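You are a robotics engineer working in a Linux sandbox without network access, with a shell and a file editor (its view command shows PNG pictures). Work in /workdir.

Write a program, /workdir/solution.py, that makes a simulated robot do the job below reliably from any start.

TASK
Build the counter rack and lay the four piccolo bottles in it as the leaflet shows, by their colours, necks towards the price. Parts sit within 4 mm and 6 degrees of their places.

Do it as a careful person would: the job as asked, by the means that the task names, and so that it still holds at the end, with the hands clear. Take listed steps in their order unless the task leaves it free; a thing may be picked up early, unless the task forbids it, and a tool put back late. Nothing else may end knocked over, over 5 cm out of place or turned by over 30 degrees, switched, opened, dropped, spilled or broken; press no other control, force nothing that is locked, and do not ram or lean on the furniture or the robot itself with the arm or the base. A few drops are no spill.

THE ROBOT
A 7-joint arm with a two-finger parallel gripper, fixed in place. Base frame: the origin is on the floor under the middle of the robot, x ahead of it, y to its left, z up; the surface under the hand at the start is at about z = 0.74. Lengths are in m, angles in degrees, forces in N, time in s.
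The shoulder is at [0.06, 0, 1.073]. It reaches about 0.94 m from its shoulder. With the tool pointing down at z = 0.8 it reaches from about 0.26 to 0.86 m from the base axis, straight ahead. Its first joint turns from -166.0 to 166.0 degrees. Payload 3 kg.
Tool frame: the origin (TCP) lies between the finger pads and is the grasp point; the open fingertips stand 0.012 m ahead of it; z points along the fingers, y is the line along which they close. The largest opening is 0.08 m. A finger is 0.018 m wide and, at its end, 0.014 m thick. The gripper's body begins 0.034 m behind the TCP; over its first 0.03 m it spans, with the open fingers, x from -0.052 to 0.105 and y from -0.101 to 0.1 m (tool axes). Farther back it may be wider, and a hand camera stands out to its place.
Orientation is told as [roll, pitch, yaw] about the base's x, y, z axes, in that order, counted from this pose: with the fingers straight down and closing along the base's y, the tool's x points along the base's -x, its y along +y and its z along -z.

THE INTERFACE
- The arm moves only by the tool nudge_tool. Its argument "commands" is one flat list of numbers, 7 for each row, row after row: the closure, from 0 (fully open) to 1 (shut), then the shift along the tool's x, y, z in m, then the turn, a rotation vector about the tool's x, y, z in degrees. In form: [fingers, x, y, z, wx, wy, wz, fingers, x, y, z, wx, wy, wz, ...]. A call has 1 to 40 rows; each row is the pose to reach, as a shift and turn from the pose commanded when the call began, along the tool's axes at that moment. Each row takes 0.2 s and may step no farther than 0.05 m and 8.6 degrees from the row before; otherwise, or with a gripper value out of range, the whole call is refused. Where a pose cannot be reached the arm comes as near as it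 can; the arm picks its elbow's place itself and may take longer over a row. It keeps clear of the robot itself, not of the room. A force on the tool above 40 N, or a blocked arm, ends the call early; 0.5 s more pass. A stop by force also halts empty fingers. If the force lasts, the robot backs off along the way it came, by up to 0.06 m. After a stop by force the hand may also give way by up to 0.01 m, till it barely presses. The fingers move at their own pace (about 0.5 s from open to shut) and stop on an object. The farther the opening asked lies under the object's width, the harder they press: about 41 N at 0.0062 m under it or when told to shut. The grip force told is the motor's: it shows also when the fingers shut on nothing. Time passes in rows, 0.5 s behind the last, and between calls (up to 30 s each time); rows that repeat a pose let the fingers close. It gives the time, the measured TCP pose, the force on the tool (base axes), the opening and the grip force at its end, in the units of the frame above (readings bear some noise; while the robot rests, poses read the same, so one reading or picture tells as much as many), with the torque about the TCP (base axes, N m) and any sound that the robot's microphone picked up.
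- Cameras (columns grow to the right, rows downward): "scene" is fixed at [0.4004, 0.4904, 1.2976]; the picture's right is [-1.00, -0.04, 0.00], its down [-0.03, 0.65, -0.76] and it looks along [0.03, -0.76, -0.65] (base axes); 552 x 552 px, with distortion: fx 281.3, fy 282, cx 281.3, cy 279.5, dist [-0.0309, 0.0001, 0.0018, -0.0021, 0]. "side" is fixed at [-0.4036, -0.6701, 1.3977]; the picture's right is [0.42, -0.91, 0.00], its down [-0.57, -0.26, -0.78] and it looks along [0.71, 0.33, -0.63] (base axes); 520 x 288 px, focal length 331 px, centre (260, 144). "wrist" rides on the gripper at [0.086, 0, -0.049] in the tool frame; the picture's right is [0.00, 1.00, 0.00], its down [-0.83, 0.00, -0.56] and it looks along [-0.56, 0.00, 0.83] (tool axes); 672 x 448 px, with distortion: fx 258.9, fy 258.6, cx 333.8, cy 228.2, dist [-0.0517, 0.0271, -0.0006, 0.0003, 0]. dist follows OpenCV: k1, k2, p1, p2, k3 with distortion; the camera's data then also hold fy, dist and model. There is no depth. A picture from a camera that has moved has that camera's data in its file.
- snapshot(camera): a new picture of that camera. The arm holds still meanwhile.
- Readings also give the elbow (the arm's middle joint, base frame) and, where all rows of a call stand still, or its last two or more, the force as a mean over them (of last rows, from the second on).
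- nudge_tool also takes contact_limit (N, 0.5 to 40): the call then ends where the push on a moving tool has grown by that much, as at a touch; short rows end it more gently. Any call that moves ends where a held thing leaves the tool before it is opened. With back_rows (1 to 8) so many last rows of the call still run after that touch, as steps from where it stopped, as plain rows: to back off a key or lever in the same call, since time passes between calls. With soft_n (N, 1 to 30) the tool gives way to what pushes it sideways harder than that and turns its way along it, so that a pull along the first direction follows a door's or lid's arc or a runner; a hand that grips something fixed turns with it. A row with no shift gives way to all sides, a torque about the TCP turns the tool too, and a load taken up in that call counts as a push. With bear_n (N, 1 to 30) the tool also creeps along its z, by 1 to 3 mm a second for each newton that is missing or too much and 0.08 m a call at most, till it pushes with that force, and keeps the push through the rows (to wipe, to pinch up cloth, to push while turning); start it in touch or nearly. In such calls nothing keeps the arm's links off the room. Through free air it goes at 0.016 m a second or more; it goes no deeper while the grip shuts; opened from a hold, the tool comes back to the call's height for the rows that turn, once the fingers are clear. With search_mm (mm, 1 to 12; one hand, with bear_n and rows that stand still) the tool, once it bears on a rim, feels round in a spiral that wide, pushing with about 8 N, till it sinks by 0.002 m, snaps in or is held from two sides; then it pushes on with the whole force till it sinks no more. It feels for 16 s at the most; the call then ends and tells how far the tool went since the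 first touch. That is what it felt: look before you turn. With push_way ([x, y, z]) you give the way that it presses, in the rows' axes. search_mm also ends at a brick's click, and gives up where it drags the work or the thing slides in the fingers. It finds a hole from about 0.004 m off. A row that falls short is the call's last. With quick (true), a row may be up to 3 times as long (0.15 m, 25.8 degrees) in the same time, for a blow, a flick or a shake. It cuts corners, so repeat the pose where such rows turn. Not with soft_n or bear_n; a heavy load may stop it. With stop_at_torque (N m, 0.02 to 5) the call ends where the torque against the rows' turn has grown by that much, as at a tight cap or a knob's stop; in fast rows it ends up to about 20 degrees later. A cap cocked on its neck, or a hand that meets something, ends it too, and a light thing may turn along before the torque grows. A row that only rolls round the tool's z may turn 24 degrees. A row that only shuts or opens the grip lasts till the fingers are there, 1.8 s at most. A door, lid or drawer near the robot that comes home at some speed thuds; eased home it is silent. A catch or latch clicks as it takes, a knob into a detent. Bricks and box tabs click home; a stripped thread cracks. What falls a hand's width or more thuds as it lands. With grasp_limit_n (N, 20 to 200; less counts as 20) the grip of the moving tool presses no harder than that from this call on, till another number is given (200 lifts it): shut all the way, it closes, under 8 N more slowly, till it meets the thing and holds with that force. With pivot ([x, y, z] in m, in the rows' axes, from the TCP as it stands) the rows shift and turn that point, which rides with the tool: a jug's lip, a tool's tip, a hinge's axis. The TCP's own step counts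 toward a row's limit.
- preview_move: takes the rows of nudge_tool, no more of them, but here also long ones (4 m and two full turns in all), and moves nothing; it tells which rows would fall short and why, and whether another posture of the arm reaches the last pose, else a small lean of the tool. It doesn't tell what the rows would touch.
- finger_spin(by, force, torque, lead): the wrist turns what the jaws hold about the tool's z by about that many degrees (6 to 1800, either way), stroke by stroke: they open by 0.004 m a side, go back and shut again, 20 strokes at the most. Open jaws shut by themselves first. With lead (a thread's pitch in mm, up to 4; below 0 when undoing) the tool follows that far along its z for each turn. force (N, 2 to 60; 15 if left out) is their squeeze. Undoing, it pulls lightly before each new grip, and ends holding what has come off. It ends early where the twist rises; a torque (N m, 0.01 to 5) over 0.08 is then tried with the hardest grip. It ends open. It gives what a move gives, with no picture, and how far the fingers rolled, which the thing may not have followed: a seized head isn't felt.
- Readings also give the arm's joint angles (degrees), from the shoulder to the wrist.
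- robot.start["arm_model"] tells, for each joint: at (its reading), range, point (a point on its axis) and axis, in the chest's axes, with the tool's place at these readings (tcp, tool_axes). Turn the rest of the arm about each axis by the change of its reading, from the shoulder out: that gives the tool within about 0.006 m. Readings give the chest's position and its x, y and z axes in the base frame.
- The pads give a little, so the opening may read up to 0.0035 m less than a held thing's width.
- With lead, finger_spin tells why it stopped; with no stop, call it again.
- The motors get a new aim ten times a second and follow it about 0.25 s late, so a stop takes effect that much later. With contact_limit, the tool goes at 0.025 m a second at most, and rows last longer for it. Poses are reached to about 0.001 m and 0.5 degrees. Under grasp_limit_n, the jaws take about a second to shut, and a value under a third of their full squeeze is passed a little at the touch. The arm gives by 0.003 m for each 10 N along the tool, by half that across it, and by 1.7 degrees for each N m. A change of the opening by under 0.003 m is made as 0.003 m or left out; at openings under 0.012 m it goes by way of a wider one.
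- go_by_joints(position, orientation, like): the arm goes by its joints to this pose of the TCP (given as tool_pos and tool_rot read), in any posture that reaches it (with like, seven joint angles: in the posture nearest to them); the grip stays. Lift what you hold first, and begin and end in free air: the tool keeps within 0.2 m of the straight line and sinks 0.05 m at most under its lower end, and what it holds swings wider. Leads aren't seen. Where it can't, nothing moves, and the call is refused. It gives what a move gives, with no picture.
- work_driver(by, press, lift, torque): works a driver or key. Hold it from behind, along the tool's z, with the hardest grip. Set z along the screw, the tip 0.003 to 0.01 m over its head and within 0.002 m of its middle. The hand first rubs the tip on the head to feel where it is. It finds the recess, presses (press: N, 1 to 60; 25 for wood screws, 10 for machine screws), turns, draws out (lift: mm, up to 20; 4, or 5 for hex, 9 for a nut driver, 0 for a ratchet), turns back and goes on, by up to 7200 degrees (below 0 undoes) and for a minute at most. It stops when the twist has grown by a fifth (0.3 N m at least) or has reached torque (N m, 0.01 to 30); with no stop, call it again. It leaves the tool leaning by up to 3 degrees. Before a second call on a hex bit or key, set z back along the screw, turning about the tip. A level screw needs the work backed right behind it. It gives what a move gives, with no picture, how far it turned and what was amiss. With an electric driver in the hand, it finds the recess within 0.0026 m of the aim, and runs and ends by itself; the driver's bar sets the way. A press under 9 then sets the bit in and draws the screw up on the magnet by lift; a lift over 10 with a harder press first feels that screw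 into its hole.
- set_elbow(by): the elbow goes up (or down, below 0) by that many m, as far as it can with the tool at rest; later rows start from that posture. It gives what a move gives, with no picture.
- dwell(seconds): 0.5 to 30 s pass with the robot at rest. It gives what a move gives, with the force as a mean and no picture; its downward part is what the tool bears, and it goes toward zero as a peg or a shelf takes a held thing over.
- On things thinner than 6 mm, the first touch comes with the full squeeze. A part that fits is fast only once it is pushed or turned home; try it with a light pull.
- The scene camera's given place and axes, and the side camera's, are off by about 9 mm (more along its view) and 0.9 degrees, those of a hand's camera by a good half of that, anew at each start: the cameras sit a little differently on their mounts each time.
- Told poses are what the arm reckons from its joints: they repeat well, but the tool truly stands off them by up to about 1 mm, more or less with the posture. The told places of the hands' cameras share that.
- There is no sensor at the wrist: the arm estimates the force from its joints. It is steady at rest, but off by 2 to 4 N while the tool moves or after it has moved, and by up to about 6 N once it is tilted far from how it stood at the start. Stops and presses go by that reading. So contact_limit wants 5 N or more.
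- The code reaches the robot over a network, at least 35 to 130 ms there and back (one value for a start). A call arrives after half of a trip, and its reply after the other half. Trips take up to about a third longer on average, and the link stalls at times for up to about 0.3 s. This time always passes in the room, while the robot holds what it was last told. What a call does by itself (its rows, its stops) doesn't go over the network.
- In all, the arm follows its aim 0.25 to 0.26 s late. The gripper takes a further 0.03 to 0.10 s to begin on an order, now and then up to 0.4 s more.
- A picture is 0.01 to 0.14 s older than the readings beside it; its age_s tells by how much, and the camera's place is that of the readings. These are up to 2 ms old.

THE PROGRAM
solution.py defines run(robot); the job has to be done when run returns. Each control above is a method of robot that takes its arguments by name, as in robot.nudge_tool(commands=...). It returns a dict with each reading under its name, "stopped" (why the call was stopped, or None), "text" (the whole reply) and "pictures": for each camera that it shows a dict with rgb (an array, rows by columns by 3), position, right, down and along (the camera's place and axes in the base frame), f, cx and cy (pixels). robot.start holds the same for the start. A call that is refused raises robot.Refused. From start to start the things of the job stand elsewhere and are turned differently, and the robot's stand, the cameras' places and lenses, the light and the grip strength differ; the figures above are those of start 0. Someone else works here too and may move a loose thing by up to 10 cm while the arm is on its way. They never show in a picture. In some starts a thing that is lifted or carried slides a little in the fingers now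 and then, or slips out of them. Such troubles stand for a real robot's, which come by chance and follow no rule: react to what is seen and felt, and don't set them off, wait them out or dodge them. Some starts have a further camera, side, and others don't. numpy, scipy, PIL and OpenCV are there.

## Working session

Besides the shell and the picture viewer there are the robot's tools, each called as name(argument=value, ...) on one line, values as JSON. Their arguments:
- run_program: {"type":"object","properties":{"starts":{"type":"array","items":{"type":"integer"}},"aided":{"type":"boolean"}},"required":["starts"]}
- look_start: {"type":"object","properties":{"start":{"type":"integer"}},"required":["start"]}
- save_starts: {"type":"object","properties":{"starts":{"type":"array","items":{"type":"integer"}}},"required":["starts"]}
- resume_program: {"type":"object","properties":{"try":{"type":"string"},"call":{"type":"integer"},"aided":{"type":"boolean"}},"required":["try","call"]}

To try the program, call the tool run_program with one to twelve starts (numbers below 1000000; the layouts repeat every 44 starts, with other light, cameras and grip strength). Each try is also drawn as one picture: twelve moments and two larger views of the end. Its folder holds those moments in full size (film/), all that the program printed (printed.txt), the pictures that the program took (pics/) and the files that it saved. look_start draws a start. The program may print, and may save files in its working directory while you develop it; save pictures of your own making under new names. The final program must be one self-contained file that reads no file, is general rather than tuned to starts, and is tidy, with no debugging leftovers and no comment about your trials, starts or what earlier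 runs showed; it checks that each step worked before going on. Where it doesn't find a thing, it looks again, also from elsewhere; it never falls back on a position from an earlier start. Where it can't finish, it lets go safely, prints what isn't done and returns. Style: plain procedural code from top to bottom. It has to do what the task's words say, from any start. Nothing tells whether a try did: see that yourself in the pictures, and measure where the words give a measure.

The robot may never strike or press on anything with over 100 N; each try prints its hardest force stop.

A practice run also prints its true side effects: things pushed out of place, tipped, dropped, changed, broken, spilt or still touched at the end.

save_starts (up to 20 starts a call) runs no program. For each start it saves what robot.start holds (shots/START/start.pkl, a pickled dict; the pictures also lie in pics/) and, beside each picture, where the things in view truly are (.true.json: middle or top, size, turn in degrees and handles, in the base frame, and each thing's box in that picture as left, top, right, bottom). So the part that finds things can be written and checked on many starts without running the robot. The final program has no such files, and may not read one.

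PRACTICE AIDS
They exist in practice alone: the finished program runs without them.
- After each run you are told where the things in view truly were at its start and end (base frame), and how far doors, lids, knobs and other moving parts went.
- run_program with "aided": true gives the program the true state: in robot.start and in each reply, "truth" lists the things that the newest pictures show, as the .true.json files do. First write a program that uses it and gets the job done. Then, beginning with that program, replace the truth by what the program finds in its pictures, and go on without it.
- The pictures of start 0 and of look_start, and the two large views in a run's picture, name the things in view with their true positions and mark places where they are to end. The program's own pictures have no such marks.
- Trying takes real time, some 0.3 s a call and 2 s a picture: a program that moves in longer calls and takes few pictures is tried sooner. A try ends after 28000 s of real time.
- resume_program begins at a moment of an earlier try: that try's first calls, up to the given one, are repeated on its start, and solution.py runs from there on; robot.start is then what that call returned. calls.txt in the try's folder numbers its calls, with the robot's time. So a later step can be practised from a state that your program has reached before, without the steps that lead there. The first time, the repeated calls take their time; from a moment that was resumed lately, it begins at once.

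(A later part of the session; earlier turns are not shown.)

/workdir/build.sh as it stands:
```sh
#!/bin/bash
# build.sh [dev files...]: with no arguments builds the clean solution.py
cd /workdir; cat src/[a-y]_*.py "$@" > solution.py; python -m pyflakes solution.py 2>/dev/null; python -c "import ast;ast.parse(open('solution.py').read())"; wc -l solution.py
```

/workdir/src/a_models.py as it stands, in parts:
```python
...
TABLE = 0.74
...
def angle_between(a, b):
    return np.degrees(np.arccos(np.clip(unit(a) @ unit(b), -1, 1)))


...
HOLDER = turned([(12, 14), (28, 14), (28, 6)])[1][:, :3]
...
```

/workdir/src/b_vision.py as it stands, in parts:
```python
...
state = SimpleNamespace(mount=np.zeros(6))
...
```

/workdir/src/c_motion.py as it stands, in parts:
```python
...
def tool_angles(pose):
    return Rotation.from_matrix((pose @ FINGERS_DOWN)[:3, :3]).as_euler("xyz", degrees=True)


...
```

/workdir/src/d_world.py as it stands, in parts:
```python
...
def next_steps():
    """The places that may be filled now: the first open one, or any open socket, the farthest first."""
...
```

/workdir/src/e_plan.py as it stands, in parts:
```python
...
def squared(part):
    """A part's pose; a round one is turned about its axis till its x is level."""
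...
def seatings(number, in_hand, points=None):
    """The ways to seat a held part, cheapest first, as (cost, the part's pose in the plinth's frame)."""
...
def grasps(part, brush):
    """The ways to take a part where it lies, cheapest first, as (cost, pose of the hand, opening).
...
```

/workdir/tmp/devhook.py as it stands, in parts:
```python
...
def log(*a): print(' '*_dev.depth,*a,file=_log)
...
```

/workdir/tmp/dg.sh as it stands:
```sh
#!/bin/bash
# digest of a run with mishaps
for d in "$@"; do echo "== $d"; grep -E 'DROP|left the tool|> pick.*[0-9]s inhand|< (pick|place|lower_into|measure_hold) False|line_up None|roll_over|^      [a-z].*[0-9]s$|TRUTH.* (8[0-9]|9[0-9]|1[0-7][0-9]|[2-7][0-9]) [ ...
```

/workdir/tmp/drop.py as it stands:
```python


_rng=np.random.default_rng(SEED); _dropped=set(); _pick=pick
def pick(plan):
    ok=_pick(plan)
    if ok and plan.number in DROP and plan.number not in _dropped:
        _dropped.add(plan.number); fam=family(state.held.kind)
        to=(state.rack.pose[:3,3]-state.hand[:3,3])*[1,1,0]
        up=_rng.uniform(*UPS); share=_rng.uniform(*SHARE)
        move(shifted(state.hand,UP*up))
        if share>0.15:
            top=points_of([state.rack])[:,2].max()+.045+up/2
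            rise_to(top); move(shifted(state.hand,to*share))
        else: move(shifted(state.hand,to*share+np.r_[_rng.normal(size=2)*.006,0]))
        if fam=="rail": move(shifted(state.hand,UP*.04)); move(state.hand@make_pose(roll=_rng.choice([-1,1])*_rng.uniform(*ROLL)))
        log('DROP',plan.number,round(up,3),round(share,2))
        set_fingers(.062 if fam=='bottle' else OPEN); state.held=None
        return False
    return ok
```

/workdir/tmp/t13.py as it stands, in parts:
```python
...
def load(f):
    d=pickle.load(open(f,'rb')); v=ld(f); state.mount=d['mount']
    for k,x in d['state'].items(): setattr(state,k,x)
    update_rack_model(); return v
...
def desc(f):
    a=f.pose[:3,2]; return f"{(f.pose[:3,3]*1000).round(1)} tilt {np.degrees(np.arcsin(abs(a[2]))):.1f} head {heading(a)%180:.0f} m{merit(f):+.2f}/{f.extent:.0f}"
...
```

run_program(starts=[24,25,27,30,31,46], aided=true)

```text
start 24: the program ran to its end; ended at 1180 s after 579 calls; force stops 0; side effects: none; picture: runs/031_start24/film.png
truly, at the start (base frame, m): rack plinth middle [0.392, 0.413, 0.767], turned -4.0 degrees; rack post middle [0.665, 0.262, 0.798], turned -41.0 degrees; rack post middle [0.71, 0.222, 0.798], turned -41.0 degrees; rack post middle [0.756, 0.183, 0.798], turned -41.0 degrees; rack post middle [0.801, 0.144, 0.798], turned -41.0 degrees; low cradle rail middle [0.674, 0.135, 0.762], turned -41.0 degrees; tall cradle rail middle [0.615, 0.067, 0.768], turned -41.0 degrees; piccolo bottle middle [0.156, 0.62, 0.775], turned 50.0 degrees; piccolo bottle middle [0.109, 0.564, 0.775], turned 50.0 degrees; piccolo bottle middle [0.204, 0.677, 0.775], turned 50.0 degrees; piccolo bottle middle [0.251, 0.734, 0.775], turned 50.0 degrees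; parts board middle [0.668, 0.127, 0.754], turned -41.0 degrees
truly, at the end (base frame, m): rack plinth middle [0.393, 0.414, 0.767], turned -4.0 degrees; rack post middle [0.298, 0.478, 0.807], turned -18.0 degrees; rack post middle [0.496, 0.464, 0.807], turned -19.0 degrees; rack post middle [0.489, 0.351, 0.807], turned 0.0 degrees; rack post middle [0.289, 0.364, 0.807], turned -111.0 degrees; low cradle rail middle [0.397, 0.471, 0.849], turned -4.0 degrees; tall cradle rail middle [0.389, 0.358, 0.855], turned -4.0 degrees; piccolo bottle middle [0.353, 0.421, 0.796], turned -4.0 degrees; piccolo bottle middle [0.433, 0.416, 0.796], turned -4.0 degrees; piccolo bottle middle [0.354, 0.42, 0.876], turned -4.0 degrees; piccolo bottle middle [0.433, 0.415, 0.876], turned -4.0 degrees; leaflet middle [0.704, 0.553, 0.873], turned -48.0 degrees
placed 10 pics 136 cpu 239 err 0 1 1 1 0 1 0 1 1 0

start 25: the program ran to its end; ended at 514 s after 288 calls; force stops 0; side effects: none; picture: runs/031_start25/film.png
truly, at the start (base frame, m): rack plinth middle [0.399, 0.349, 0.767], turned 138.0 degrees; rack post middle [0.653, 0.251, 0.798], turned -52.0 degrees; rack post middle [0.69, 0.204, 0.798], turned -52.0 degrees; rack post middle [0.727, 0.156, 0.798], turned -52.0 degrees; rack post middle [0.764, 0.109, 0.798], turned -52.0 degrees; low cradle rail middle [0.638, 0.124, 0.762], turned -52.0 degrees; tall cradle rail middle [0.595, 0.086, 0.768], turned -43.0 degrees; piccolo bottle middle [0.148, 0.535, 0.775], turned 41.0 degrees; piccolo bottle middle [0.093, 0.486, 0.775], turned 41.0 degrees; piccolo bottle middle [0.204, 0.583, 0.775], turned 41.0 degrees; piccolo bottle middle [0.26, 0.632, 0.775], turned 41.0 degrees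; parts board middle [0.63, 0.118, 0.754], turned -52.0 degrees
truly, at the end (base frame, m): rack plinth middle [0.399, 0.349, 0.767], turned 138.0 degrees; rack post middle [0.623, 0.326, 0.753], turned 163.0 degrees; rack post middle [0.363, 0.458, 0.807], turned -21.0 degrees; rack post middle [0.512, 0.325, 0.807], turned -16.0 degrees; rack post middle [0.672, 0.123, 0.759], turned -142.0 degrees; low cradle rail middle [0.638, 0.124, 0.762], turned -52.0 degrees; tall cradle rail middle [0.595, 0.086, 0.768], turned -43.0 degrees; piccolo bottle middle [0.171, 0.543, 0.78], turned 42.0 degrees; piccolo bottle middle [0.368, 0.373, 0.796], turned 138.0 degrees; piccolo bottle middle [0.204, 0.583, 0.775], turned 41.0 degrees; piccolo bottle middle [0.427, 0.32, 0.796], turned 138.0 degrees; parts board middle [0.63, 0.118, 0.754], turned -52.0 degrees; filter sheet middle [0.963, -0.15, 0.81], turned -45.0 degrees
Not done: step 3, a post.
Not done: step 4, a post.
Not done: step 7, a low rail.
Not done: step 8, a tall rail.
Not done: step 9, a pink bottle.
Not done: step 10, a green bottle.
placed 4 pics 75 cpu 79 err 1 1 99 99 1 0 99 99 80 80

start 27: the program ran to its end; ended at 1692 s after 592 calls; force stops 0; side effects: cr piccolo on the floor; picture: runs/031_start27/film.png
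truly, at the start (base frame, m): rack plinth middle [0.392, 0.397, 0.767], turned -102.0 degrees; rack post middle [0.626, 0.29, 0.798], turned -44.0 degrees; rack post middle [0.669, 0.249, 0.798], turned -44.0 degrees; rack post middle [0.713, 0.207, 0.798], turned -44.0 degrees; rack post middle [0.756, 0.166, 0.798], turned -44.0 degrees; low cradle rail middle [0.629, 0.163, 0.762], turned -44.0 degrees; tall cradle rail middle [0.567, 0.098, 0.768], turned -44.0 degrees; piccolo bottle middle [0.168, 0.61, 0.775], turned 37.0 degrees; piccolo bottle middle [0.109, 0.565, 0.775], turned 37.0 degrees; piccolo bottle middle [0.227, 0.655, 0.775], turned 37.0 degrees; piccolo bottle middle [0.286, 0.699, 0.775], turned 37.0 degrees; parts board middle [0.198, 0.63, 0.747], turned -53.0 degrees
truly, at the end (base frame, m): rack plinth middle [0.392, 0.397, 0.767], turned -102.0 degrees; rack post middle [0.426, 0.288, 0.807], turned -93.0 degrees; rack post middle [0.358, 0.507, 0.807], turned -18.0 degrees; rack post middle [0.468, 0.483, 0.807], turned 2.0 degrees; rack post middle [0.315, 0.311, 0.807], turned -43.0 degrees; low cradle rail middle [0.447, 0.386, 0.849], turned 78.0 degrees; tall cradle rail middle [0.336, 0.41, 0.855], turned 78.0 degrees; piccolo bottle middle [0.167, 0.609, 0.775], turned 37.0 degrees; piccolo bottle middle [-0.178, 0.267, 0.026], turned -102.0 degrees; piccolo bottle middle [0.387, 0.357, 0.796], turned -102.0 degrees; piccolo bottle middle [0.404, 0.436, 0.796], turned -102.0 degrees; parts board middle [0.621, 0.155, 0.754], turned -44.0 degrees
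Not done: step 9, a pink bottle.
Not done: step 10, a green bottle.
placed 8 pics 167 cpu 875 err 1 1 1 1 1 0 1 1 80 80

start 30: the program ran to its end; ended at 1046 s after 411 calls; force stops 0; side effects: none; picture: runs/031_start30/film.png
truly, at the start (base frame, m): rack plinth middle [0.384, 0.375, 0.767], turned -146.0 degrees; rack post middle [0.625, 0.271, 0.798], turned -50.0 degrees; rack post middle [0.663, 0.225, 0.798], turned -50.0 degrees; rack post middle [0.702, 0.179, 0.798], turned -50.0 degrees; rack post middle [0.741, 0.133, 0.798], turned -50.0 degrees; low cradle rail middle [0.614, 0.144, 0.762], turned -50.0 degrees; tall cradle rail middle [0.545, 0.086, 0.768], turned -50.0 degrees; piccolo bottle middle [0.125, 0.545, 0.775], turned 49.0 degrees; piccolo bottle middle [0.077, 0.489, 0.775], turned 49.0 degrees; piccolo bottle middle [0.174, 0.601, 0.775], turned 49.0 degrees; piccolo bottle middle [0.222, 0.657, 0.775], turned 49.0 degrees; parts board middle [0.15, 0.571, 0.747], turned -41.0 degrees
truly, at the end (base frame, m): rack plinth middle [0.383, 0.373, 0.767], turned -145.0 degrees; rack post middle [0.269, 0.363, 0.807], turned 38.0 degrees; rack post middle [0.498, 0.383, 0.807], turned -35.0 degrees; rack post middle [0.935, 0.238, 0.75], turned 179.0 degrees; rack post middle [0.433, 0.477, 0.807], turned 4.0 degrees; low cradle rail middle [0.614, 0.144, 0.762], turned -50.0 degrees; tall cradle rail middle [0.545, 0.086, 0.768], turned -50.0 degrees; piccolo bottle middle [0.125, 0.545, 0.775], turned 49.0 degrees; piccolo bottle middle [0.077, 0.489, 0.775], turned 49.0 degrees; piccolo bottle middle [0.352, 0.348, 0.796], turned -145.0 degrees; piccolo bottle middle [0.418, 0.393, 0.796],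 turned -145.0 degrees; parts board middle [0.606, 0.138, 0.754], turned -50.0 degrees
Not done: step 4, a post.
Not done: step 7, a low rail.
Not done: step 8, a tall rail.
Not done: step 9, a pink bottle.
Not done: step 10, a green bottle.
placed 5 pics 117 cpu 393 err 0 1 1 99 1 1 99 99 80 80

start 31: the program ran to its end; ended at 635 s after 316 calls; force stops 0; side effects: none; picture: runs/031_start31/film.png
truly, at the start (base frame, m): rack plinth middle [0.418, 0.331, 0.767], turned 61.0 degrees; rack post middle [0.635, 0.269, 0.798], turned -46.0 degrees; rack post middle [0.677, 0.226, 0.798], turned -46.0 degrees; rack post middle [0.719, 0.183, 0.798], turned -46.0 degrees; rack post middle [0.761, 0.14, 0.798], turned -46.0 degrees; low cradle rail middle [0.522, 0.053, 0.762], turned -43.0 degrees; tall cradle rail middle [0.569, 0.078, 0.768], turned -46.0 degrees; piccolo bottle middle [0.192, 0.505, 0.775], turned 53.0 degrees; piccolo bottle middle [0.147, 0.446, 0.775], turned 53.0 degrees; piccolo bottle middle [0.237, 0.564, 0.775], turned 53.0 degrees; piccolo bottle middle [0.281, 0.623, 0.775], turned 53.0 degrees; parts board middle [0.215, 0.532, 0.747], turned -37.0 degrees; leaflet middle [0.604, 0.627, 0.873], turned -38.0 degrees
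truly, at the end (base frame, m): rack plinth middle [0.418, 0.331, 0.767], turned 61.0 degrees; rack post middle [0.518, 0.39, 0.807], turned -11.0 degrees; rack post middle [0.894, 0.276, 0.75], turned -3.0 degrees; rack post middle [0.418, 0.446, 0.807], turned 0.0 degrees; rack post middle [0.418, 0.215, 0.807], turned -27.0 degrees; low cradle rail middle [0.522, 0.053, 0.762], turned -43.0 degrees; tall cradle rail middle [0.569, 0.078, 0.768], turned -46.0 degrees; piccolo bottle middle [0.182, 0.48, 0.78], turned 53.0 degrees; piccolo bottle middle [0.145, 0.444, 0.775], turned 53.0 degrees; piccolo bottle middle [0.434, 0.368, 0.796], turned 61.0 degrees; piccolo bottle middle [0.394, 0.299, 0.796], turned 61.0 degrees; parts board middle [0.626, 0.134, 0.754], turned -46.0 degrees
Not done: step 3, a post.
Not done: step 7, a low rail.
Not done: step 8, a tall rail.
Not done: step 9, a pink bottle.
Not done: step 10, a green bottle.
placed 5 pics 91 cpu 200 err 2 0 99 1 2 2 99 99 80 80

start 46: the program ran to its end; ended at 1813 s after 554 calls; force stops 0; side effects: none; picture: runs/031_start46/film.png
truly, at the start (base frame, m): rack plinth middle [0.432, 0.426, 0.767], turned 122.0 degrees; rack post middle [0.636, 0.317, 0.798], turned -47.0 degrees; rack post middle [0.677, 0.273, 0.798], turned -47.0 degrees; rack post middle [0.718, 0.229, 0.798], turned -47.0 degrees; rack post middle [0.76, 0.186, 0.798], turned -47.0 degrees; low cradle rail middle [0.635, 0.169, 0.762], turned -60.0 degrees; tall cradle rail middle [0.567, 0.128, 0.768], turned -47.0 degrees; piccolo bottle middle [0.168, 0.601, 0.775], turned 49.0 degrees; piccolo bottle middle [0.119, 0.545, 0.775], turned 49.0 degrees; piccolo bottle middle [0.217,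 0.656, 0.775], turned 49.0 degrees; piccolo bottle middle [0.266, 0.712, 0.775], turned 49.0 degrees; parts board middle [0.193, 0.626, 0.747], turned -41.0 degrees; leaflet middle [0.606, 0.647, 0.873], turned -52.0 degrees
truly, at the end (base frame, m): rack plinth middle [0.432, 0.426, 0.767], turned 122.0 degrees; rack post middle [0.428, 0.541, 0.807], turned 2.0 degrees; rack post middle [0.331, 0.482, 0.807], turned 20.0 degrees; rack post middle [0.532, 0.37, 0.807], turned -20.0 degrees; rack post middle [1.1, 0.048, 0.75], turned -24.0 degrees; low cradle rail middle [0.635, 0.169, 0.762], turned -60.0 degrees; tall cradle rail middle [0.567, 0.128, 0.768], turned -47.0 degrees; piccolo bottle middle [0.449, 0.39, 0.796], turned 122.0 degrees; piccolo bottle middle [0.408, 0.458, 0.796], turned 122.0 degrees; piccolo bottle middle [0.217, 0.657, 0.775], turned 49.0 degrees; piccolo bottle middle [0.266, 0.712, 0.775], turned 49.0 degrees; leaflet middle [0.607, 0.648, 0.873], turned -52.0 degrees; parts board middle [0.625, 0.182, 0.754], turned -47.0 degrees
Not done: step 3, a post.
Not done: step 7, a low rail.
Not done: step 8, a tall rail.
Not done: step 9, a pink bottle.
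Not done: step 10, a green bottle.
placed 5 pics 184 cpu 959 err 1 1 99 1 2 1 99 99 80 80
```

```bash
cd /workdir && N=70 tmp/dg.sh runs/031_start25
```

```text
== runs/031_start25
 > find_rack [0, 45, -45 ..7]
 < find_rack True 
 DROP 0 0.048 0.0
   [77] the held thing left the tool; the commanded pose is now the measured one 
  < line_up None  
 < place False 
 DROP 4 0.038 0.01
  TRUTH rack post [0.623, 0.326, 0.753] 163.0 97 92
      post(726.6 156.0 799.3 | -179.8 -0.5 -87.5) m+0.09/147s
      post(622.6 326.0 754.7 | 82.5 -0.4 15.9) m+0.03/145s
 > pick plan -1.5 #4 o0.036 post(726.6 156.0 799.3 | -179.8 -0.5 -87.5) m+0.09/147s inhand(-0.0 -0.0 17.0 | 0.0 0.0 90.0)
 DROP 2 0.089 0.01
  TRUTH rack post [0.672, 0.123, 0.759] -142.0 90 75
      post(622.5 326.1 754.8 | 82.6 -0.4 15.7) m+0.08/51s
      post(670.8 122.7 761.5 | 90.2 0.2 37.8) m+0.02/149s
 < plans []  
 > pick plan 21.0 #2 o0.036 post(670.8 122.7 761.5 | 90.2 0.2 37.8) m+0.02/149s inhand(-12.6 -0.0 13.4 | -114.0 0.0 -90.0)
 < pick False 
      post(623.1 325.8 754.8 | 82.7 -0.4 15.7) m+0.08/52s
      post(671.5 122.6 760.1 | 89.6 0.1 37.6) m+0.06/46s
 < plans []  
      post(622.3 325.7 754.9 | 82.8 -0.4 15.8) m+0.08/51s
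      post(671.0 122.5 760.1 | 89.6 0.1 37.6) m+0.06/46s
 < plans []  
      post(622.1 325.8 754.9 | 82.9 -0.4 15.7) m+0.10/51s
      post(670.9 122.5 760.1 | 89.6 0.1 37.7) m+0.08/46s
 < plans []  
      post(622.2 326.1 755.1 | 83.0 -0.3 15.8) m+0.10/51s
      post(670.8 122.9 760.2 | 89.6 0.1 37.6) m+0.04/46s
 < plans []  
      post(622.5 325.7 755.1 | 83.1 -0.3 15.9) m+0.09/51s
      post(671.2 122.6 760.2 | 89.6 0.1 37.6) m+0.06/46s
 < plans []  
      post(622.8 326.3 755.3 | 83.1 -0.3 15.8) m+0.08/52s
      post(671.2 122.9 760.3 | 89.6 0.1 37.5) m+0.06/46s
 < plans []  
      post(622.6 325.9 755.2 | 83.2 -0.3 15.9) m+0.10/52s
      post(671.0 122.8 760.3 | 89.6 0.1 37.6) m+0.06/46s
 < plans []  
      post(622.8 325.6 755.1 | 83.2 -0.3 15.9) m+0.07/52s
      post(671.2 122.7 760.3 | 89.6 0.1 37.6) m+0.05/46s
```

```bash
cd /workdir && for d in runs/01[1-4]_* runs/023_* runs/025_* runs/030_*; do python - "$d" <<'EOF'
import sys,re
d=sys.argv[1]
try: L=open(d+'/log.txt').read().split('\n')
except: sys.exit()
for i,l in enumerate(L):
    if 'left the tool' in l:
        j=max(k for k in range(i) if '> pick' in L[k]); kind=re.search(r'o0\.\d+ ([a-z ]+)\(([^|]*)',L[j])
        zs=[re.search(r'\[[-\d.]+, [-\d.]+, ([-\d.]+)\]',x).group(1) for x in L[j:i+1] if re.search(r'\] t .*\[[-\d.]+, [-\d.]+, ([-\d.]+)\]',x)]
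        nxt=[x.strip()[:70] for x in L[i:i+25] if 'TRUTH' in x][:1]
        print(d,kind.group(1) if kind else L[j][:50],kind.group(2) if kind else '',zs[-3:],re.search(r'row \d+',l).group(0),nxt)
EOF
done
```

```text
runs/012_start48 pink bottle 57.9 592.9 774.4  ['0.7762', '0.7763', '0.813'] row 5 []
runs/012_start6 post 771.2 259.2 801.2  ['0.8165', '0.8164', '0.8524'] row 5 []
runs/012_start6 green bottle 225.8 595.5 772.4  ['0.7747', '0.8095', '0.9346'] row 4 ['TRUTH piccolo bottle [0.205, 0.557, 0.775] 26.0 93 33']
runs/012_start6 green bottle 205.4 555.2 771.7  ['0.7732', '0.7732', '0.8124'] row 5 []
runs/012_start8 green bottle 163.2 707.9 772.1  ['0.7741', '0.7741', '0.8125'] row 5 []
runs/014_start60 pink bottle 197.6 657.6 773.8  ['0.774', '0.7741', '0.8124'] row 5 ['TRUTH piccolo bottle [0.197, 0.657, 0.775] 37.0 90 3']
runs/030_start1 post 704.3 321.3 797.3  ['0.8159', '0.8159', '0.8535'] row 5 []
runs/030_start1 tall rail 534.7 195.5 747.6  ['0.772', '0.8072', '0.9073'] row 4 []
runs/030_start19 green bottle 231.8 651.2 773.7  ['0.7751', '0.7752', '0.8132'] row 5 []
runs/030_start20 pink bottle 151.8 644.3 773.7  ['0.7758', '0.811', '0.8713'] row 3 ['TRUTH piccolo bottle [0.184, 0.659, 0.774] 49.0 93 36']
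runs/030_start21 pink bottle 293.1 674.9 772.7  ['0.7745', '0.7746', '0.8133'] row 5 []
runs/030_start9 tall rail 574.6 111.2 746.6  ['0.7707', '0.7707', '0.806'] row 5 []
```

```bash
cd /workdir && export OMP_NUM_THREADS=1 && grep -n -A22 '> pick plan 21.0' runs/031_start25/log.txt | sed -E 's/ q \[[^]]*\]//' | cut -c1-200; cat tmp/t13.py
```

```text
480: > pick plan 21.0 #2 o0.036 post(670.8 122.7 761.5 | 90.2 0.2 37.8) m+0.02/149s inhand(-12.6 -0.0 13.4 | -114.0 0.0 -90.0)
481-  [217] t 388.0 20  [0.7012, 0.0842, 1.0496] [0.2, -24.2, 127.6] F [0.5, 0.8, 0.1] w 0.0795  
482-  [218] t 397.3 7 {'contact_limit': 14} [0.7004, 0.0853, 0.8375] [0.1, -24.2, 127.5] F [0.2, 0.4, 0.5] w 0.0795  
483-  [219] pic 53
484-  < best_fit post(671.0 123.3 760.1 | 89.6 0.1 37.7) m-0.04/101  
485-  [220] t 398.8 3  [0.7004, 0.0856, 0.8375] [-0.2, -24.3, 127.7] F [0.5, 0.1, 0.3] w 0.036  
486-  [221] t 401.1 2 {'contact_limit': 14} [0.691, 0.0971, 0.8035] [0.0, -23.6, 127.6] F [0.3, 0.7, -1.1] w 0.036  
487-  [222] t 402.0 2 {'contact_limit': 14} [0.6913, 0.097, 0.8047] [0.0, -23.6, 127.6] F [0.1, 1.0, -1.2] w 0.036  
488-  [223] t 403.0 2 {'contact_limit': 14} [0.6913, 0.0973, 0.8033] [0.0, -23.6, 128.1] F [-0.1, 1.1, -1.4] w 0.036  
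489-  [224] t 405.4 9 {'contact_limit': 12} [0.6841, 0.1076, 0.7769] [0.1, -23.6, 127.6] F [-0.6, -0.1, 1.5] w 0.036 STOP stopped in row 9: the force on the tool changed by as much as was asked; the c
490-  [225] t 406.6 3  [0.6842, 0.1074, 0.7769] [0.0, -23.6, 127.6] F [-0.6, 0.0, 1.3] w 0.036  
491-  [226] t 408.1 5  [0.7025, 0.0834, 0.8449] [0.0, -23.6, 127.6] F [-0.3, 0.6, -1.0] w 0.036  
492-  [227] t 409.5 3  [0.7026, 0.0833, 0.8451] [0.0, -23.6, 127.6] F [-0.2, 0.5, -0.7] w 0.0795  
493- < pick False cpu0.1 
494- [228] t 410.9 4  [0.7021, 0.0838, 0.9502] [0.0, -23.6, 127.6] F [0.5, 0.7, -1.0] w 0.0795  
495- [229] t 412.1 3  [0.7021, 0.0838, 0.9498] [0.0, -23.6, 127.6] F [0.6, 0.7, -1.2] w 0.0795  
496- > survey [0.7  0.08 0.85]
497-  [230] t 413.7 5  [0.7017, 0.0838, 1.0837] [0.0, -23.6, 127.6] F [-0.2, -0.5, -1.0] w 0.0795  
498-  [231] t 418.1 19  [0.6969, 0.0812, 1.0834] [-0.2, 19.9, 6.6] F [-0.2, -0.9, 0.6] w 0.0795  
499-  [232] pic 54
500-  < best_fit post(623.1 325.8 754.8 | 82.7 -0.4 15.7) m+0.08/52  
501-  < best_fit post(671.5 122.6 760.1 | 89.6 0.1 37.6) m+0.06/46  
502-  < best_fit tall rail(594.8 85.2 747.6 | 0.6 0.4 136.7) m+0.10/214  
from h import *
from h import S
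def load(f):
    d=pickle.load(open(f,'rb')); v=ld(f); state.mount=d['mount']
    for k,x in d['state'].items(): setattr(state,k,x)
    update_rack_model(); return v
def tru(v,near):
    t=min(v.truth,key=lambda t:np.linalg.norm(np.subtract(t['centre'],near))); return t
def desc(f):
    a=f.pose[:3,2]; return f"{(f.pose[:3,3]*1000).round(1)} tilt {np.degrees(np.arcsin(abs(a[2]))):.1f} head {heading(a)%180:.0f} m{merit(f):+.2f}/{f.extent:.0f}"
def along_sight(view,pose):
    z=unit(pose[:3,3]-camera(view)[:3,3]); x=unit(np.cross(z,UP+[.01,0,0])); A=np.eye(4); A[:3,:3]=np.c_[x,np.cross(z,x),z]; return A
if __name__=='__main__':
  for r,ns,pose,near in(('013_start55',range(58,66),make_pose((.6627,.2364,.7562),90,0,79),57),('013_start56',range(52,60),make_pose((.6306,.3971,.7545),90,0,147),51),('013_start56',range(52,60),make_pose((.7228,.2617,.7568),90,0,144),None),('013_start57',range(56,66),make_pose((.5747,.2639,.7804),90,0,43),55),('013_start57',range(56,66),make_pose((.5628,.4174,.7558),90,0,35),None)):
    vs=[load(f'runs/{r}/{n:03d}.pkl') for n in ns]; P=SimpleNamespace(kind='post',pose=pose)
    vs=[v for v in vs if v.hand[2,3]>1.05 and in_plain_view(v,P)]
    print(r,len(vs),tru(vs[0],pose[:3,3]))
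    f=fit(vs[:1],'post',pose,ROUGH); print('  one',desc(f))
    for k in(2,3,4):
        t=time.time(); g=fit(vs[:k],'post',f.pose,(.0015,.0015,.012,12,12,2),axes=along_sight(vs[0],f.pose)); print('  ',k,desc(g),round(time.time()-t,2))
    if near:
        v=load(f'runs/{r}/{near:03d}.pkl'); print('   near',desc(locate(v,g)))
```

View /workdir/runs/031_start25/film.png

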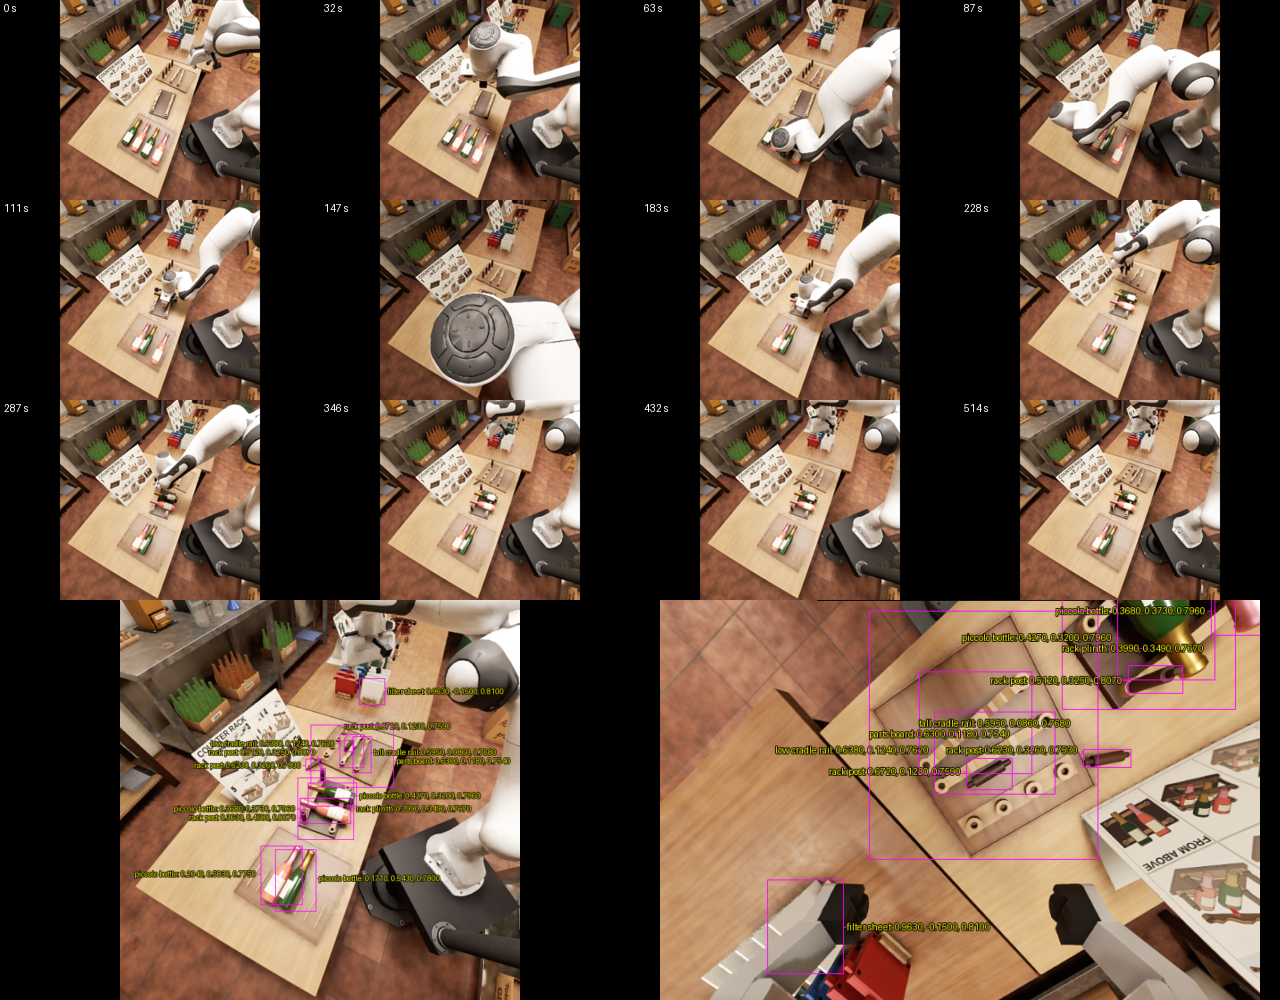

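```bash
cd /workdir && export OMP_NUM_THREADS=1 && cat > tmp/t18.py <<'EOF'
from t13 import *
v=load('runs/031_start25/062.pkl')
P=np.array([[.653,.251],[.69,.204],[.727,.156],[.764,.109]])
state.holders=np.concatenate([HOLDER+[*p,TABLE] for p in P])
state.failed=[]
print([ (p.kind,desc(p)) for p in state.loose]); print(sorted(state.placed), next_steps())
for p in state.loose:
    if p.kind!='post': continue
    for brush in (.001,.005):
        G=grasps(p,brush); print(desc(p),brush,len(G))
        seen=set()
        for c,h,o in G:
            ih=np.linalg.inv(h)@squared(p); key=tuple(np.round(ih[:3,2:],2).flat)
            if key in seen: continue
            seen.add(key)
            print('  ',round(c,1),o,tool_angles(h).round(0),'axis angle',round(angle_between(h[:3,2],p.pose[:3,2])),[len(seatings(n,ih)) for n in next_steps()])
EOF
PYTHONDONTWRITEBYTECODE=1 python tmp/t18.py
```

```text
[('post', '[622.1 325.8 754.9] tilt 7.1 head 106 m+0.10/51'), ('post', '[670.9 122.5 760.1] tilt 0.4 head 128 m+0.08/46'), ('tall rail', '[594.   84.9 748.3] tilt 88.8 head 61 m+0.12/214'), ('green bottle', '[171.8 543.2 779.3] tilt 0.5 head 131 m+0.12/91'), ('pink bottle', '[202.9 583.7 775.1] tilt 0.4 head 131 m+0.09/99'), ('low rail', '[638.2 125.1 747.5] tilt 86.7 head 31 m+0.06/192')]
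[0, 1, 4, 5] [2, 3]
[622.1 325.8 754.9] tilt 7.1 head 106 m+0.10/51 0.001 0
[622.1 325.8 754.9] tilt 7.1 head 106 m+0.10/51 0.005 0
[670.9 122.5 760.1] tilt 0.4 head 128 m+0.08/46 0.001 0
[670.9 122.5 760.1] tilt 0.4 head 128 m+0.08/46 0.005 6
   21.5 0.036 [ -0.  32. -52.] axis angle 122 [0, 0]
   21.6 0.036 [ -0.  24. -52.] axis angle 114 [0, 0]
   22.0 0.036 [  0. -24. 128.] axis angle 114 [7, 8]
```

```bash
cd /workdir && for s in 24 27; do grep -E 'DROP|left the tool|< (pick|place|lower_into|measure_hold) False|line_up None|> roll_over|> draw_clear|plans \[\]|put_back|search_mm' runs/031_start$s/log.txt | sed -E 's/ q \[[^]]*\]//; s/ cpu[0-9.]+//; s/\] t .*STOP stopped in row [0-9]+:/]/' | cut -c1-110 | uniq -c | head -34; echo; done
cat > tmp/cfg.py <<'EOF'

SEED=int(time.time()*1000)%100000 if (time:=__import__('time')) else 0
DROP={6,7}; UPS=(.0,.04); SHARE=(0,.04); ROLL=(25,55)
FPICK={0,1,3,6,7,8}; FPLACE={0,1,4,6,9}
EOF
./build.sh tmp/devhook.py tmp/cfg.py tmp/drop.py
```

```text
      1  DROP 0 0.022 0.01
      1   < line_up None  
      1   > put_back
      1   < put_back None 
      1  < place False 
      1  DROP 2 0.039 0.02
      2  < pick False 
      1    [309] t 686.5 10 {'bear_n': 12, 'push_way': [-0.9170600743851238, 0.004175614166339159, 0.3987272052607955]
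      1  DROP 4 0.057 0.01
      1  DROP 6 0.083 0.02
      1    [402] the held thing left the tool; the commanded pose is now the measured one 
      1   < line_up None  
      1  < place False 
      1  DROP 7 0.026 0.01
      1  DROP 8 0.067 0.02
      1   [515] the held thing left the tool; the commanded pose is now the measured one 
      1  < pick False 

      1   [28] the held thing left the tool; the commanded pose is now the measured one 
      1  < pick False 
      1  DROP 0 0.041 0.03
      1  DROP 2 0.079 0.01
      1  DROP 4 0.08 0.02
      1    [266] t 494.3 10 {'bear_n': 12, 'push_way': [-0.915662593339561, 0.007716369290036135, 0.4018737025529903],
      1  DROP 6 0.099 0.01
      1  DROP 7 0.098 0.01
      1  DROP 8 0.059 0.03
      1  < plans []  
      1  > draw_clear []
      1  < plans []  
      4  < pick False 
      1  < plans []  
      1  > draw_clear [pink bottle(166.6 1103.0 771.8 | 90.4 0.0 -114.8) m-0.08/67]
      2  < plans []  
      1  > draw_clear [pink bottle(166.6 1103.0 771.8 | 90.4 0.0 -114.8) m-0.08/67]
      2  < plans []  
      1  > draw_clear [pink bottle(166.6 1103.0 771.8 | 90.4 0.0 -114.8) m-0.08/67]
      2  < plans []  
      1  > draw_clear [pink bottle(166.6 1103.0 771.8 | 90.4 0.0 -114.8) m-0.08/67]
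      2  < plans []  
      1  > draw_clear [pink bottle(166.6 1103.0 771.8 | 90.4 0.0 -114.8) m-0.08/67]
      1  < plans []  

1355 solution.py
```

run_program(starts=[45,47,49,51], aided=true)

```text
start 45: the program ran to its end; ended at 1390 s after 804 calls; force stops 0; side effects: none; picture: runs/032_start45/film.png
truly, at the start (base frame, m): rack plinth middle [0.376, 0.492, 0.767], turned 26.0 degrees; rack post middle [0.616, 0.401, 0.798], turned -43.0 degrees; rack post middle [0.66, 0.361, 0.798], turned -43.0 degrees; rack post middle [0.704, 0.32, 0.798], turned -43.0 degrees; rack post middle [0.748, 0.279, 0.798], turned -43.0 degrees; low cradle rail middle [0.649, 0.308, 0.762], turned -44.0 degrees; tall cradle rail middle [0.56, 0.208, 0.768], turned -43.0 degrees; piccolo bottle middle [0.151, 0.688, 0.775], turned 38.0 degrees; piccolo bottle middle [0.092, 0.642, 0.775], turned 38.0 degrees; piccolo bottle middle [0.209, 0.733, 0.775], turned 38.0 degrees; piccolo bottle middle [0.268, 0.778, 0.775], turned 38.0 degrees; parts board middle [0.614, 0.267, 0.754], turned -43.0 degrees
truly, at the end (base frame, m): rack plinth middle [0.376, 0.492, 0.767], turned 26.0 degrees; rack post middle [0.441, 0.587, 0.807], turned 7.0 degrees; rack post middle [0.491, 0.485, 0.807], turned 28.0 degrees; rack post middle [0.311, 0.397, 0.807], turned -14.0 degrees; rack post middle [0.262, 0.499, 0.807], turned -8.0 degrees; low cradle rail middle [0.351, 0.544, 0.849], turned 26.0 degrees; tall cradle rail middle [0.561, 0.223, 0.762], turned -42.0 degrees; piccolo bottle middle [0.339, 0.478, 0.796], turned 26.0 degrees; piccolo bottle middle [0.41, 0.513, 0.796], turned 26.0 degrees; piccolo bottle middle [0.209, 0.733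, 0.775], turned 38.0 degrees; piccolo bottle middle [0.268, 0.778, 0.775], turned 38.0 degrees; parts board middle [0.614, 0.267, 0.754], turned -43.0 degrees; filter sheet middle [0.963, -0.008, 0.81], turned -45.0 degrees
Not done: step 8, a tall rail.
Not done: step 9, a pink bottle.
Not done: step 10, a green bottle.
placed 7 pics 142 cpu 271 err 1 0 1 0 0 0 1 99 80 80

start 47: the program ran to its end; ended at 874 s after 521 calls; force stops 0; side effects: none; picture: runs/032_start47/film.png
truly, at the start (base frame, m): rack plinth middle [0.518, 0.428, 0.767], turned -147.0 degrees; rack post middle [0.709, 0.34, 0.798], turned -47.0 degrees; rack post middle [0.75, 0.296, 0.798], turned -47.0 degrees; rack post middle [0.791, 0.252, 0.798], turned -47.0 degrees; rack post middle [0.833, 0.209, 0.798], turned -47.0 degrees; low cradle rail middle [0.705, 0.213, 0.762], turned -47.0 degrees; tall cradle rail middle [0.64, 0.151, 0.768], turned -47.0 degrees; piccolo bottle middle [0.261, 0.591, 0.775], turned 39.0 degrees; piccolo bottle middle [0.203, 0.544, 0.775], turned 39.0 degrees; piccolo bottle middle [0.318, 0.638, 0.775], turned 39.0 degrees; piccolo bottle middle [0.375, 0.684, 0.775], turned 39.0 degrees; parts board middle [0.698, 0.206, 0.754], turned -47.0 degrees
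truly, at the end (base frame, m): rack plinth middle [0.518, 0.428, 0.767], turned -147.0 degrees; rack post middle [0.633, 0.435, 0.807], turned -41.0 degrees; rack post middle [0.57, 0.53, 0.807], turned 8.0 degrees; rack post middle [0.403, 0.421, 0.807], turned -2.0 degrees; rack post middle [0.465, 0.325, 0.807], turned -29.0 degrees; low cradle rail middle [0.549, 0.381, 0.849], turned 33.0 degrees; tall cradle rail middle [0.487, 0.476, 0.855], turned 33.0 degrees; piccolo bottle middle [0.488, 0.401, 0.876], turned -147.0 degrees; piccolo bottle middle [0.553, 0.447, 0.876], turned -147.0 degrees; piccolo bottle middle [0.487, 0.401, 0.796], turned -147.0 degrees; piccolo bottle middle [0.553, 0.447, 0.796], turned -147.0 degrees; leaflet middle [0.659, 0.665, 0.873], turned -47.0 degrees; parts board middle [0.698, 0.206, 0.754], turned -47.0 degrees
placed 10 pics 107 cpu 88 err 1 2 0 1 1 0 1 0 1 2

start 49: the program ran to its end; ended at 1347 s after 749 calls; force stops 0; side effects: none; picture: runs/032_start49/film.png
truly, at the start (base frame, m): rack plinth middle [0.398, 0.39, 0.767], turned 78.0 degrees; rack post middle [0.619, 0.301, 0.798], turned -44.0 degrees; rack post middle [0.663, 0.259, 0.798], turned -44.0 degrees; rack post middle [0.706, 0.218, 0.798], turned -44.0 degrees; rack post middle [0.749, 0.176, 0.798], turned -44.0 degrees; low cradle rail middle [0.616, 0.184, 0.762], turned -63.0 degrees; tall cradle rail middle [0.56, 0.108, 0.768], turned -44.0 degrees; piccolo bottle middle [0.188, 0.61, 0.775], turned 46.0 degrees; piccolo bottle middle [0.137, 0.556, 0.775], turned 46.0 degrees; piccolo bottle middle [0.239, 0.663, 0.775], turned 46.0 degrees; piccolo bottle middle [0.29, 0.716, 0.775], turned 46.0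 degrees; parts board middle [0.214, 0.634, 0.747], turned -44.0 degrees; leaflet middle [0.644, 0.658, 0.873], turned -51.0 degrees
truly, at the end (base frame, m): rack plinth middle [0.398, 0.39, 0.767], turned 78.0 degrees; rack post middle [0.476, 0.475, 0.807], turned 6.0 degrees; rack post middle [0.364, 0.5, 0.807], turned 11.0 degrees; rack post middle [0.432, 0.279, 0.807], turned -14.0 degrees; rack post middle [0.321, 0.305, 0.807], turned -11.0 degrees; low cradle rail middle [0.656, 0.206, 0.765], turned -53.0 degrees; tall cradle rail middle [0.56, 0.109, 0.768], turned -44.0 degrees; piccolo bottle middle [0.188, 0.61, 0.775], turned 46.0 degrees; piccolo bottle middle [0.137, 0.556, 0.775], turned 46.0 degrees; piccolo bottle middle [0.404, 0.43, 0.796], turned 78.0 degrees; piccolo bottle middle [0.387, 0.351, 0.796], turned 78.0 degrees; parts board middle [0.615, 0.167, 0.754], turned -44.0 degrees; filter sheet middle [0.998, -0.115, 0.81], turned -45.0 degrees
Not done: step 7, a low rail.
Not done: step 8, a tall rail.
Not done: step 9, a pink bottle.
Not done: step 10, a green bottle.
placed 6 pics 131 cpu 219 err 1 2 1 1 2 2 99 99 80 80

start 51: the program ran to its end; ended at 1219 s after 703 calls; force stops 1, the hardest at 40 N; side effects: none; picture: runs/032_start51/film.png
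truly, at the start (base frame, m): rack plinth middle [0.517, 0.099, 0.767], turned 144.0 degrees; rack post middle [0.635, -0.147, 0.798], turned -100.0 degrees; rack post middle [0.625, -0.207, 0.798], turned -100.0 degrees; rack post middle [0.615, -0.266, 0.798], turned -100.0 degrees; rack post middle [0.605, -0.325, 0.798], turned -100.0 degrees; low cradle rail middle [0.531, -0.221, 0.762], turned -100.0 degrees; tall cradle rail middle [0.443, -0.206, 0.768], turned -100.0 degrees; piccolo bottle middle [0.502, 0.479, 0.775], turned 4.0 degrees; piccolo bottle middle [0.428, 0.474, 0.775], turned 4.0 degrees; piccolo bottle middle [0.576, 0.484, 0.775], turned 4.0 degrees; piccolo bottle middle [0.65, 0.489, 0.775], turned 4.0 degrees; parts board middle [0.538, 0.479, 0.747], turned -86.0 degrees
truly, at the end (base frame, m): rack plinth middle [0.517, 0.099, 0.767], turned 144.0 degrees; rack post middle [0.631, 0.087, 0.807], turned -91.0 degrees; rack post middle [0.565, -0.005, 0.807], turned -85.0 degrees; rack post middle [0.469, 0.204, 0.807], turned -19.0 degrees; rack post middle [0.403, 0.112, 0.807], turned -118.0 degrees; low cradle rail middle [0.484, 0.054, 0.849], turned -36.0 degrees; tall cradle rail middle [0.55, 0.146, 0.855], turned -36.0 degrees; piccolo bottle middle [0.483, 0.121, 0.876], turned 144.0 degrees; piccolo bottle middle [0.548, 0.074, 0.876], turned 144.0 degrees; piccolo bottle middle [0.482, 0.12, 0.796], turned 144.0 degrees; piccolo bottle middle [0.547, 0.073, 0.796], turned 144.0 degrees; leaflet middle [0.842, 0.144, 0.873], turned -89.0 degrees; parts board middle [0.522, -0.219, 0.754], turned -100.0 degrees
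placed 10 pics 136 cpu 159 err 1 1 1 1 1 1 1 1 2 2
```

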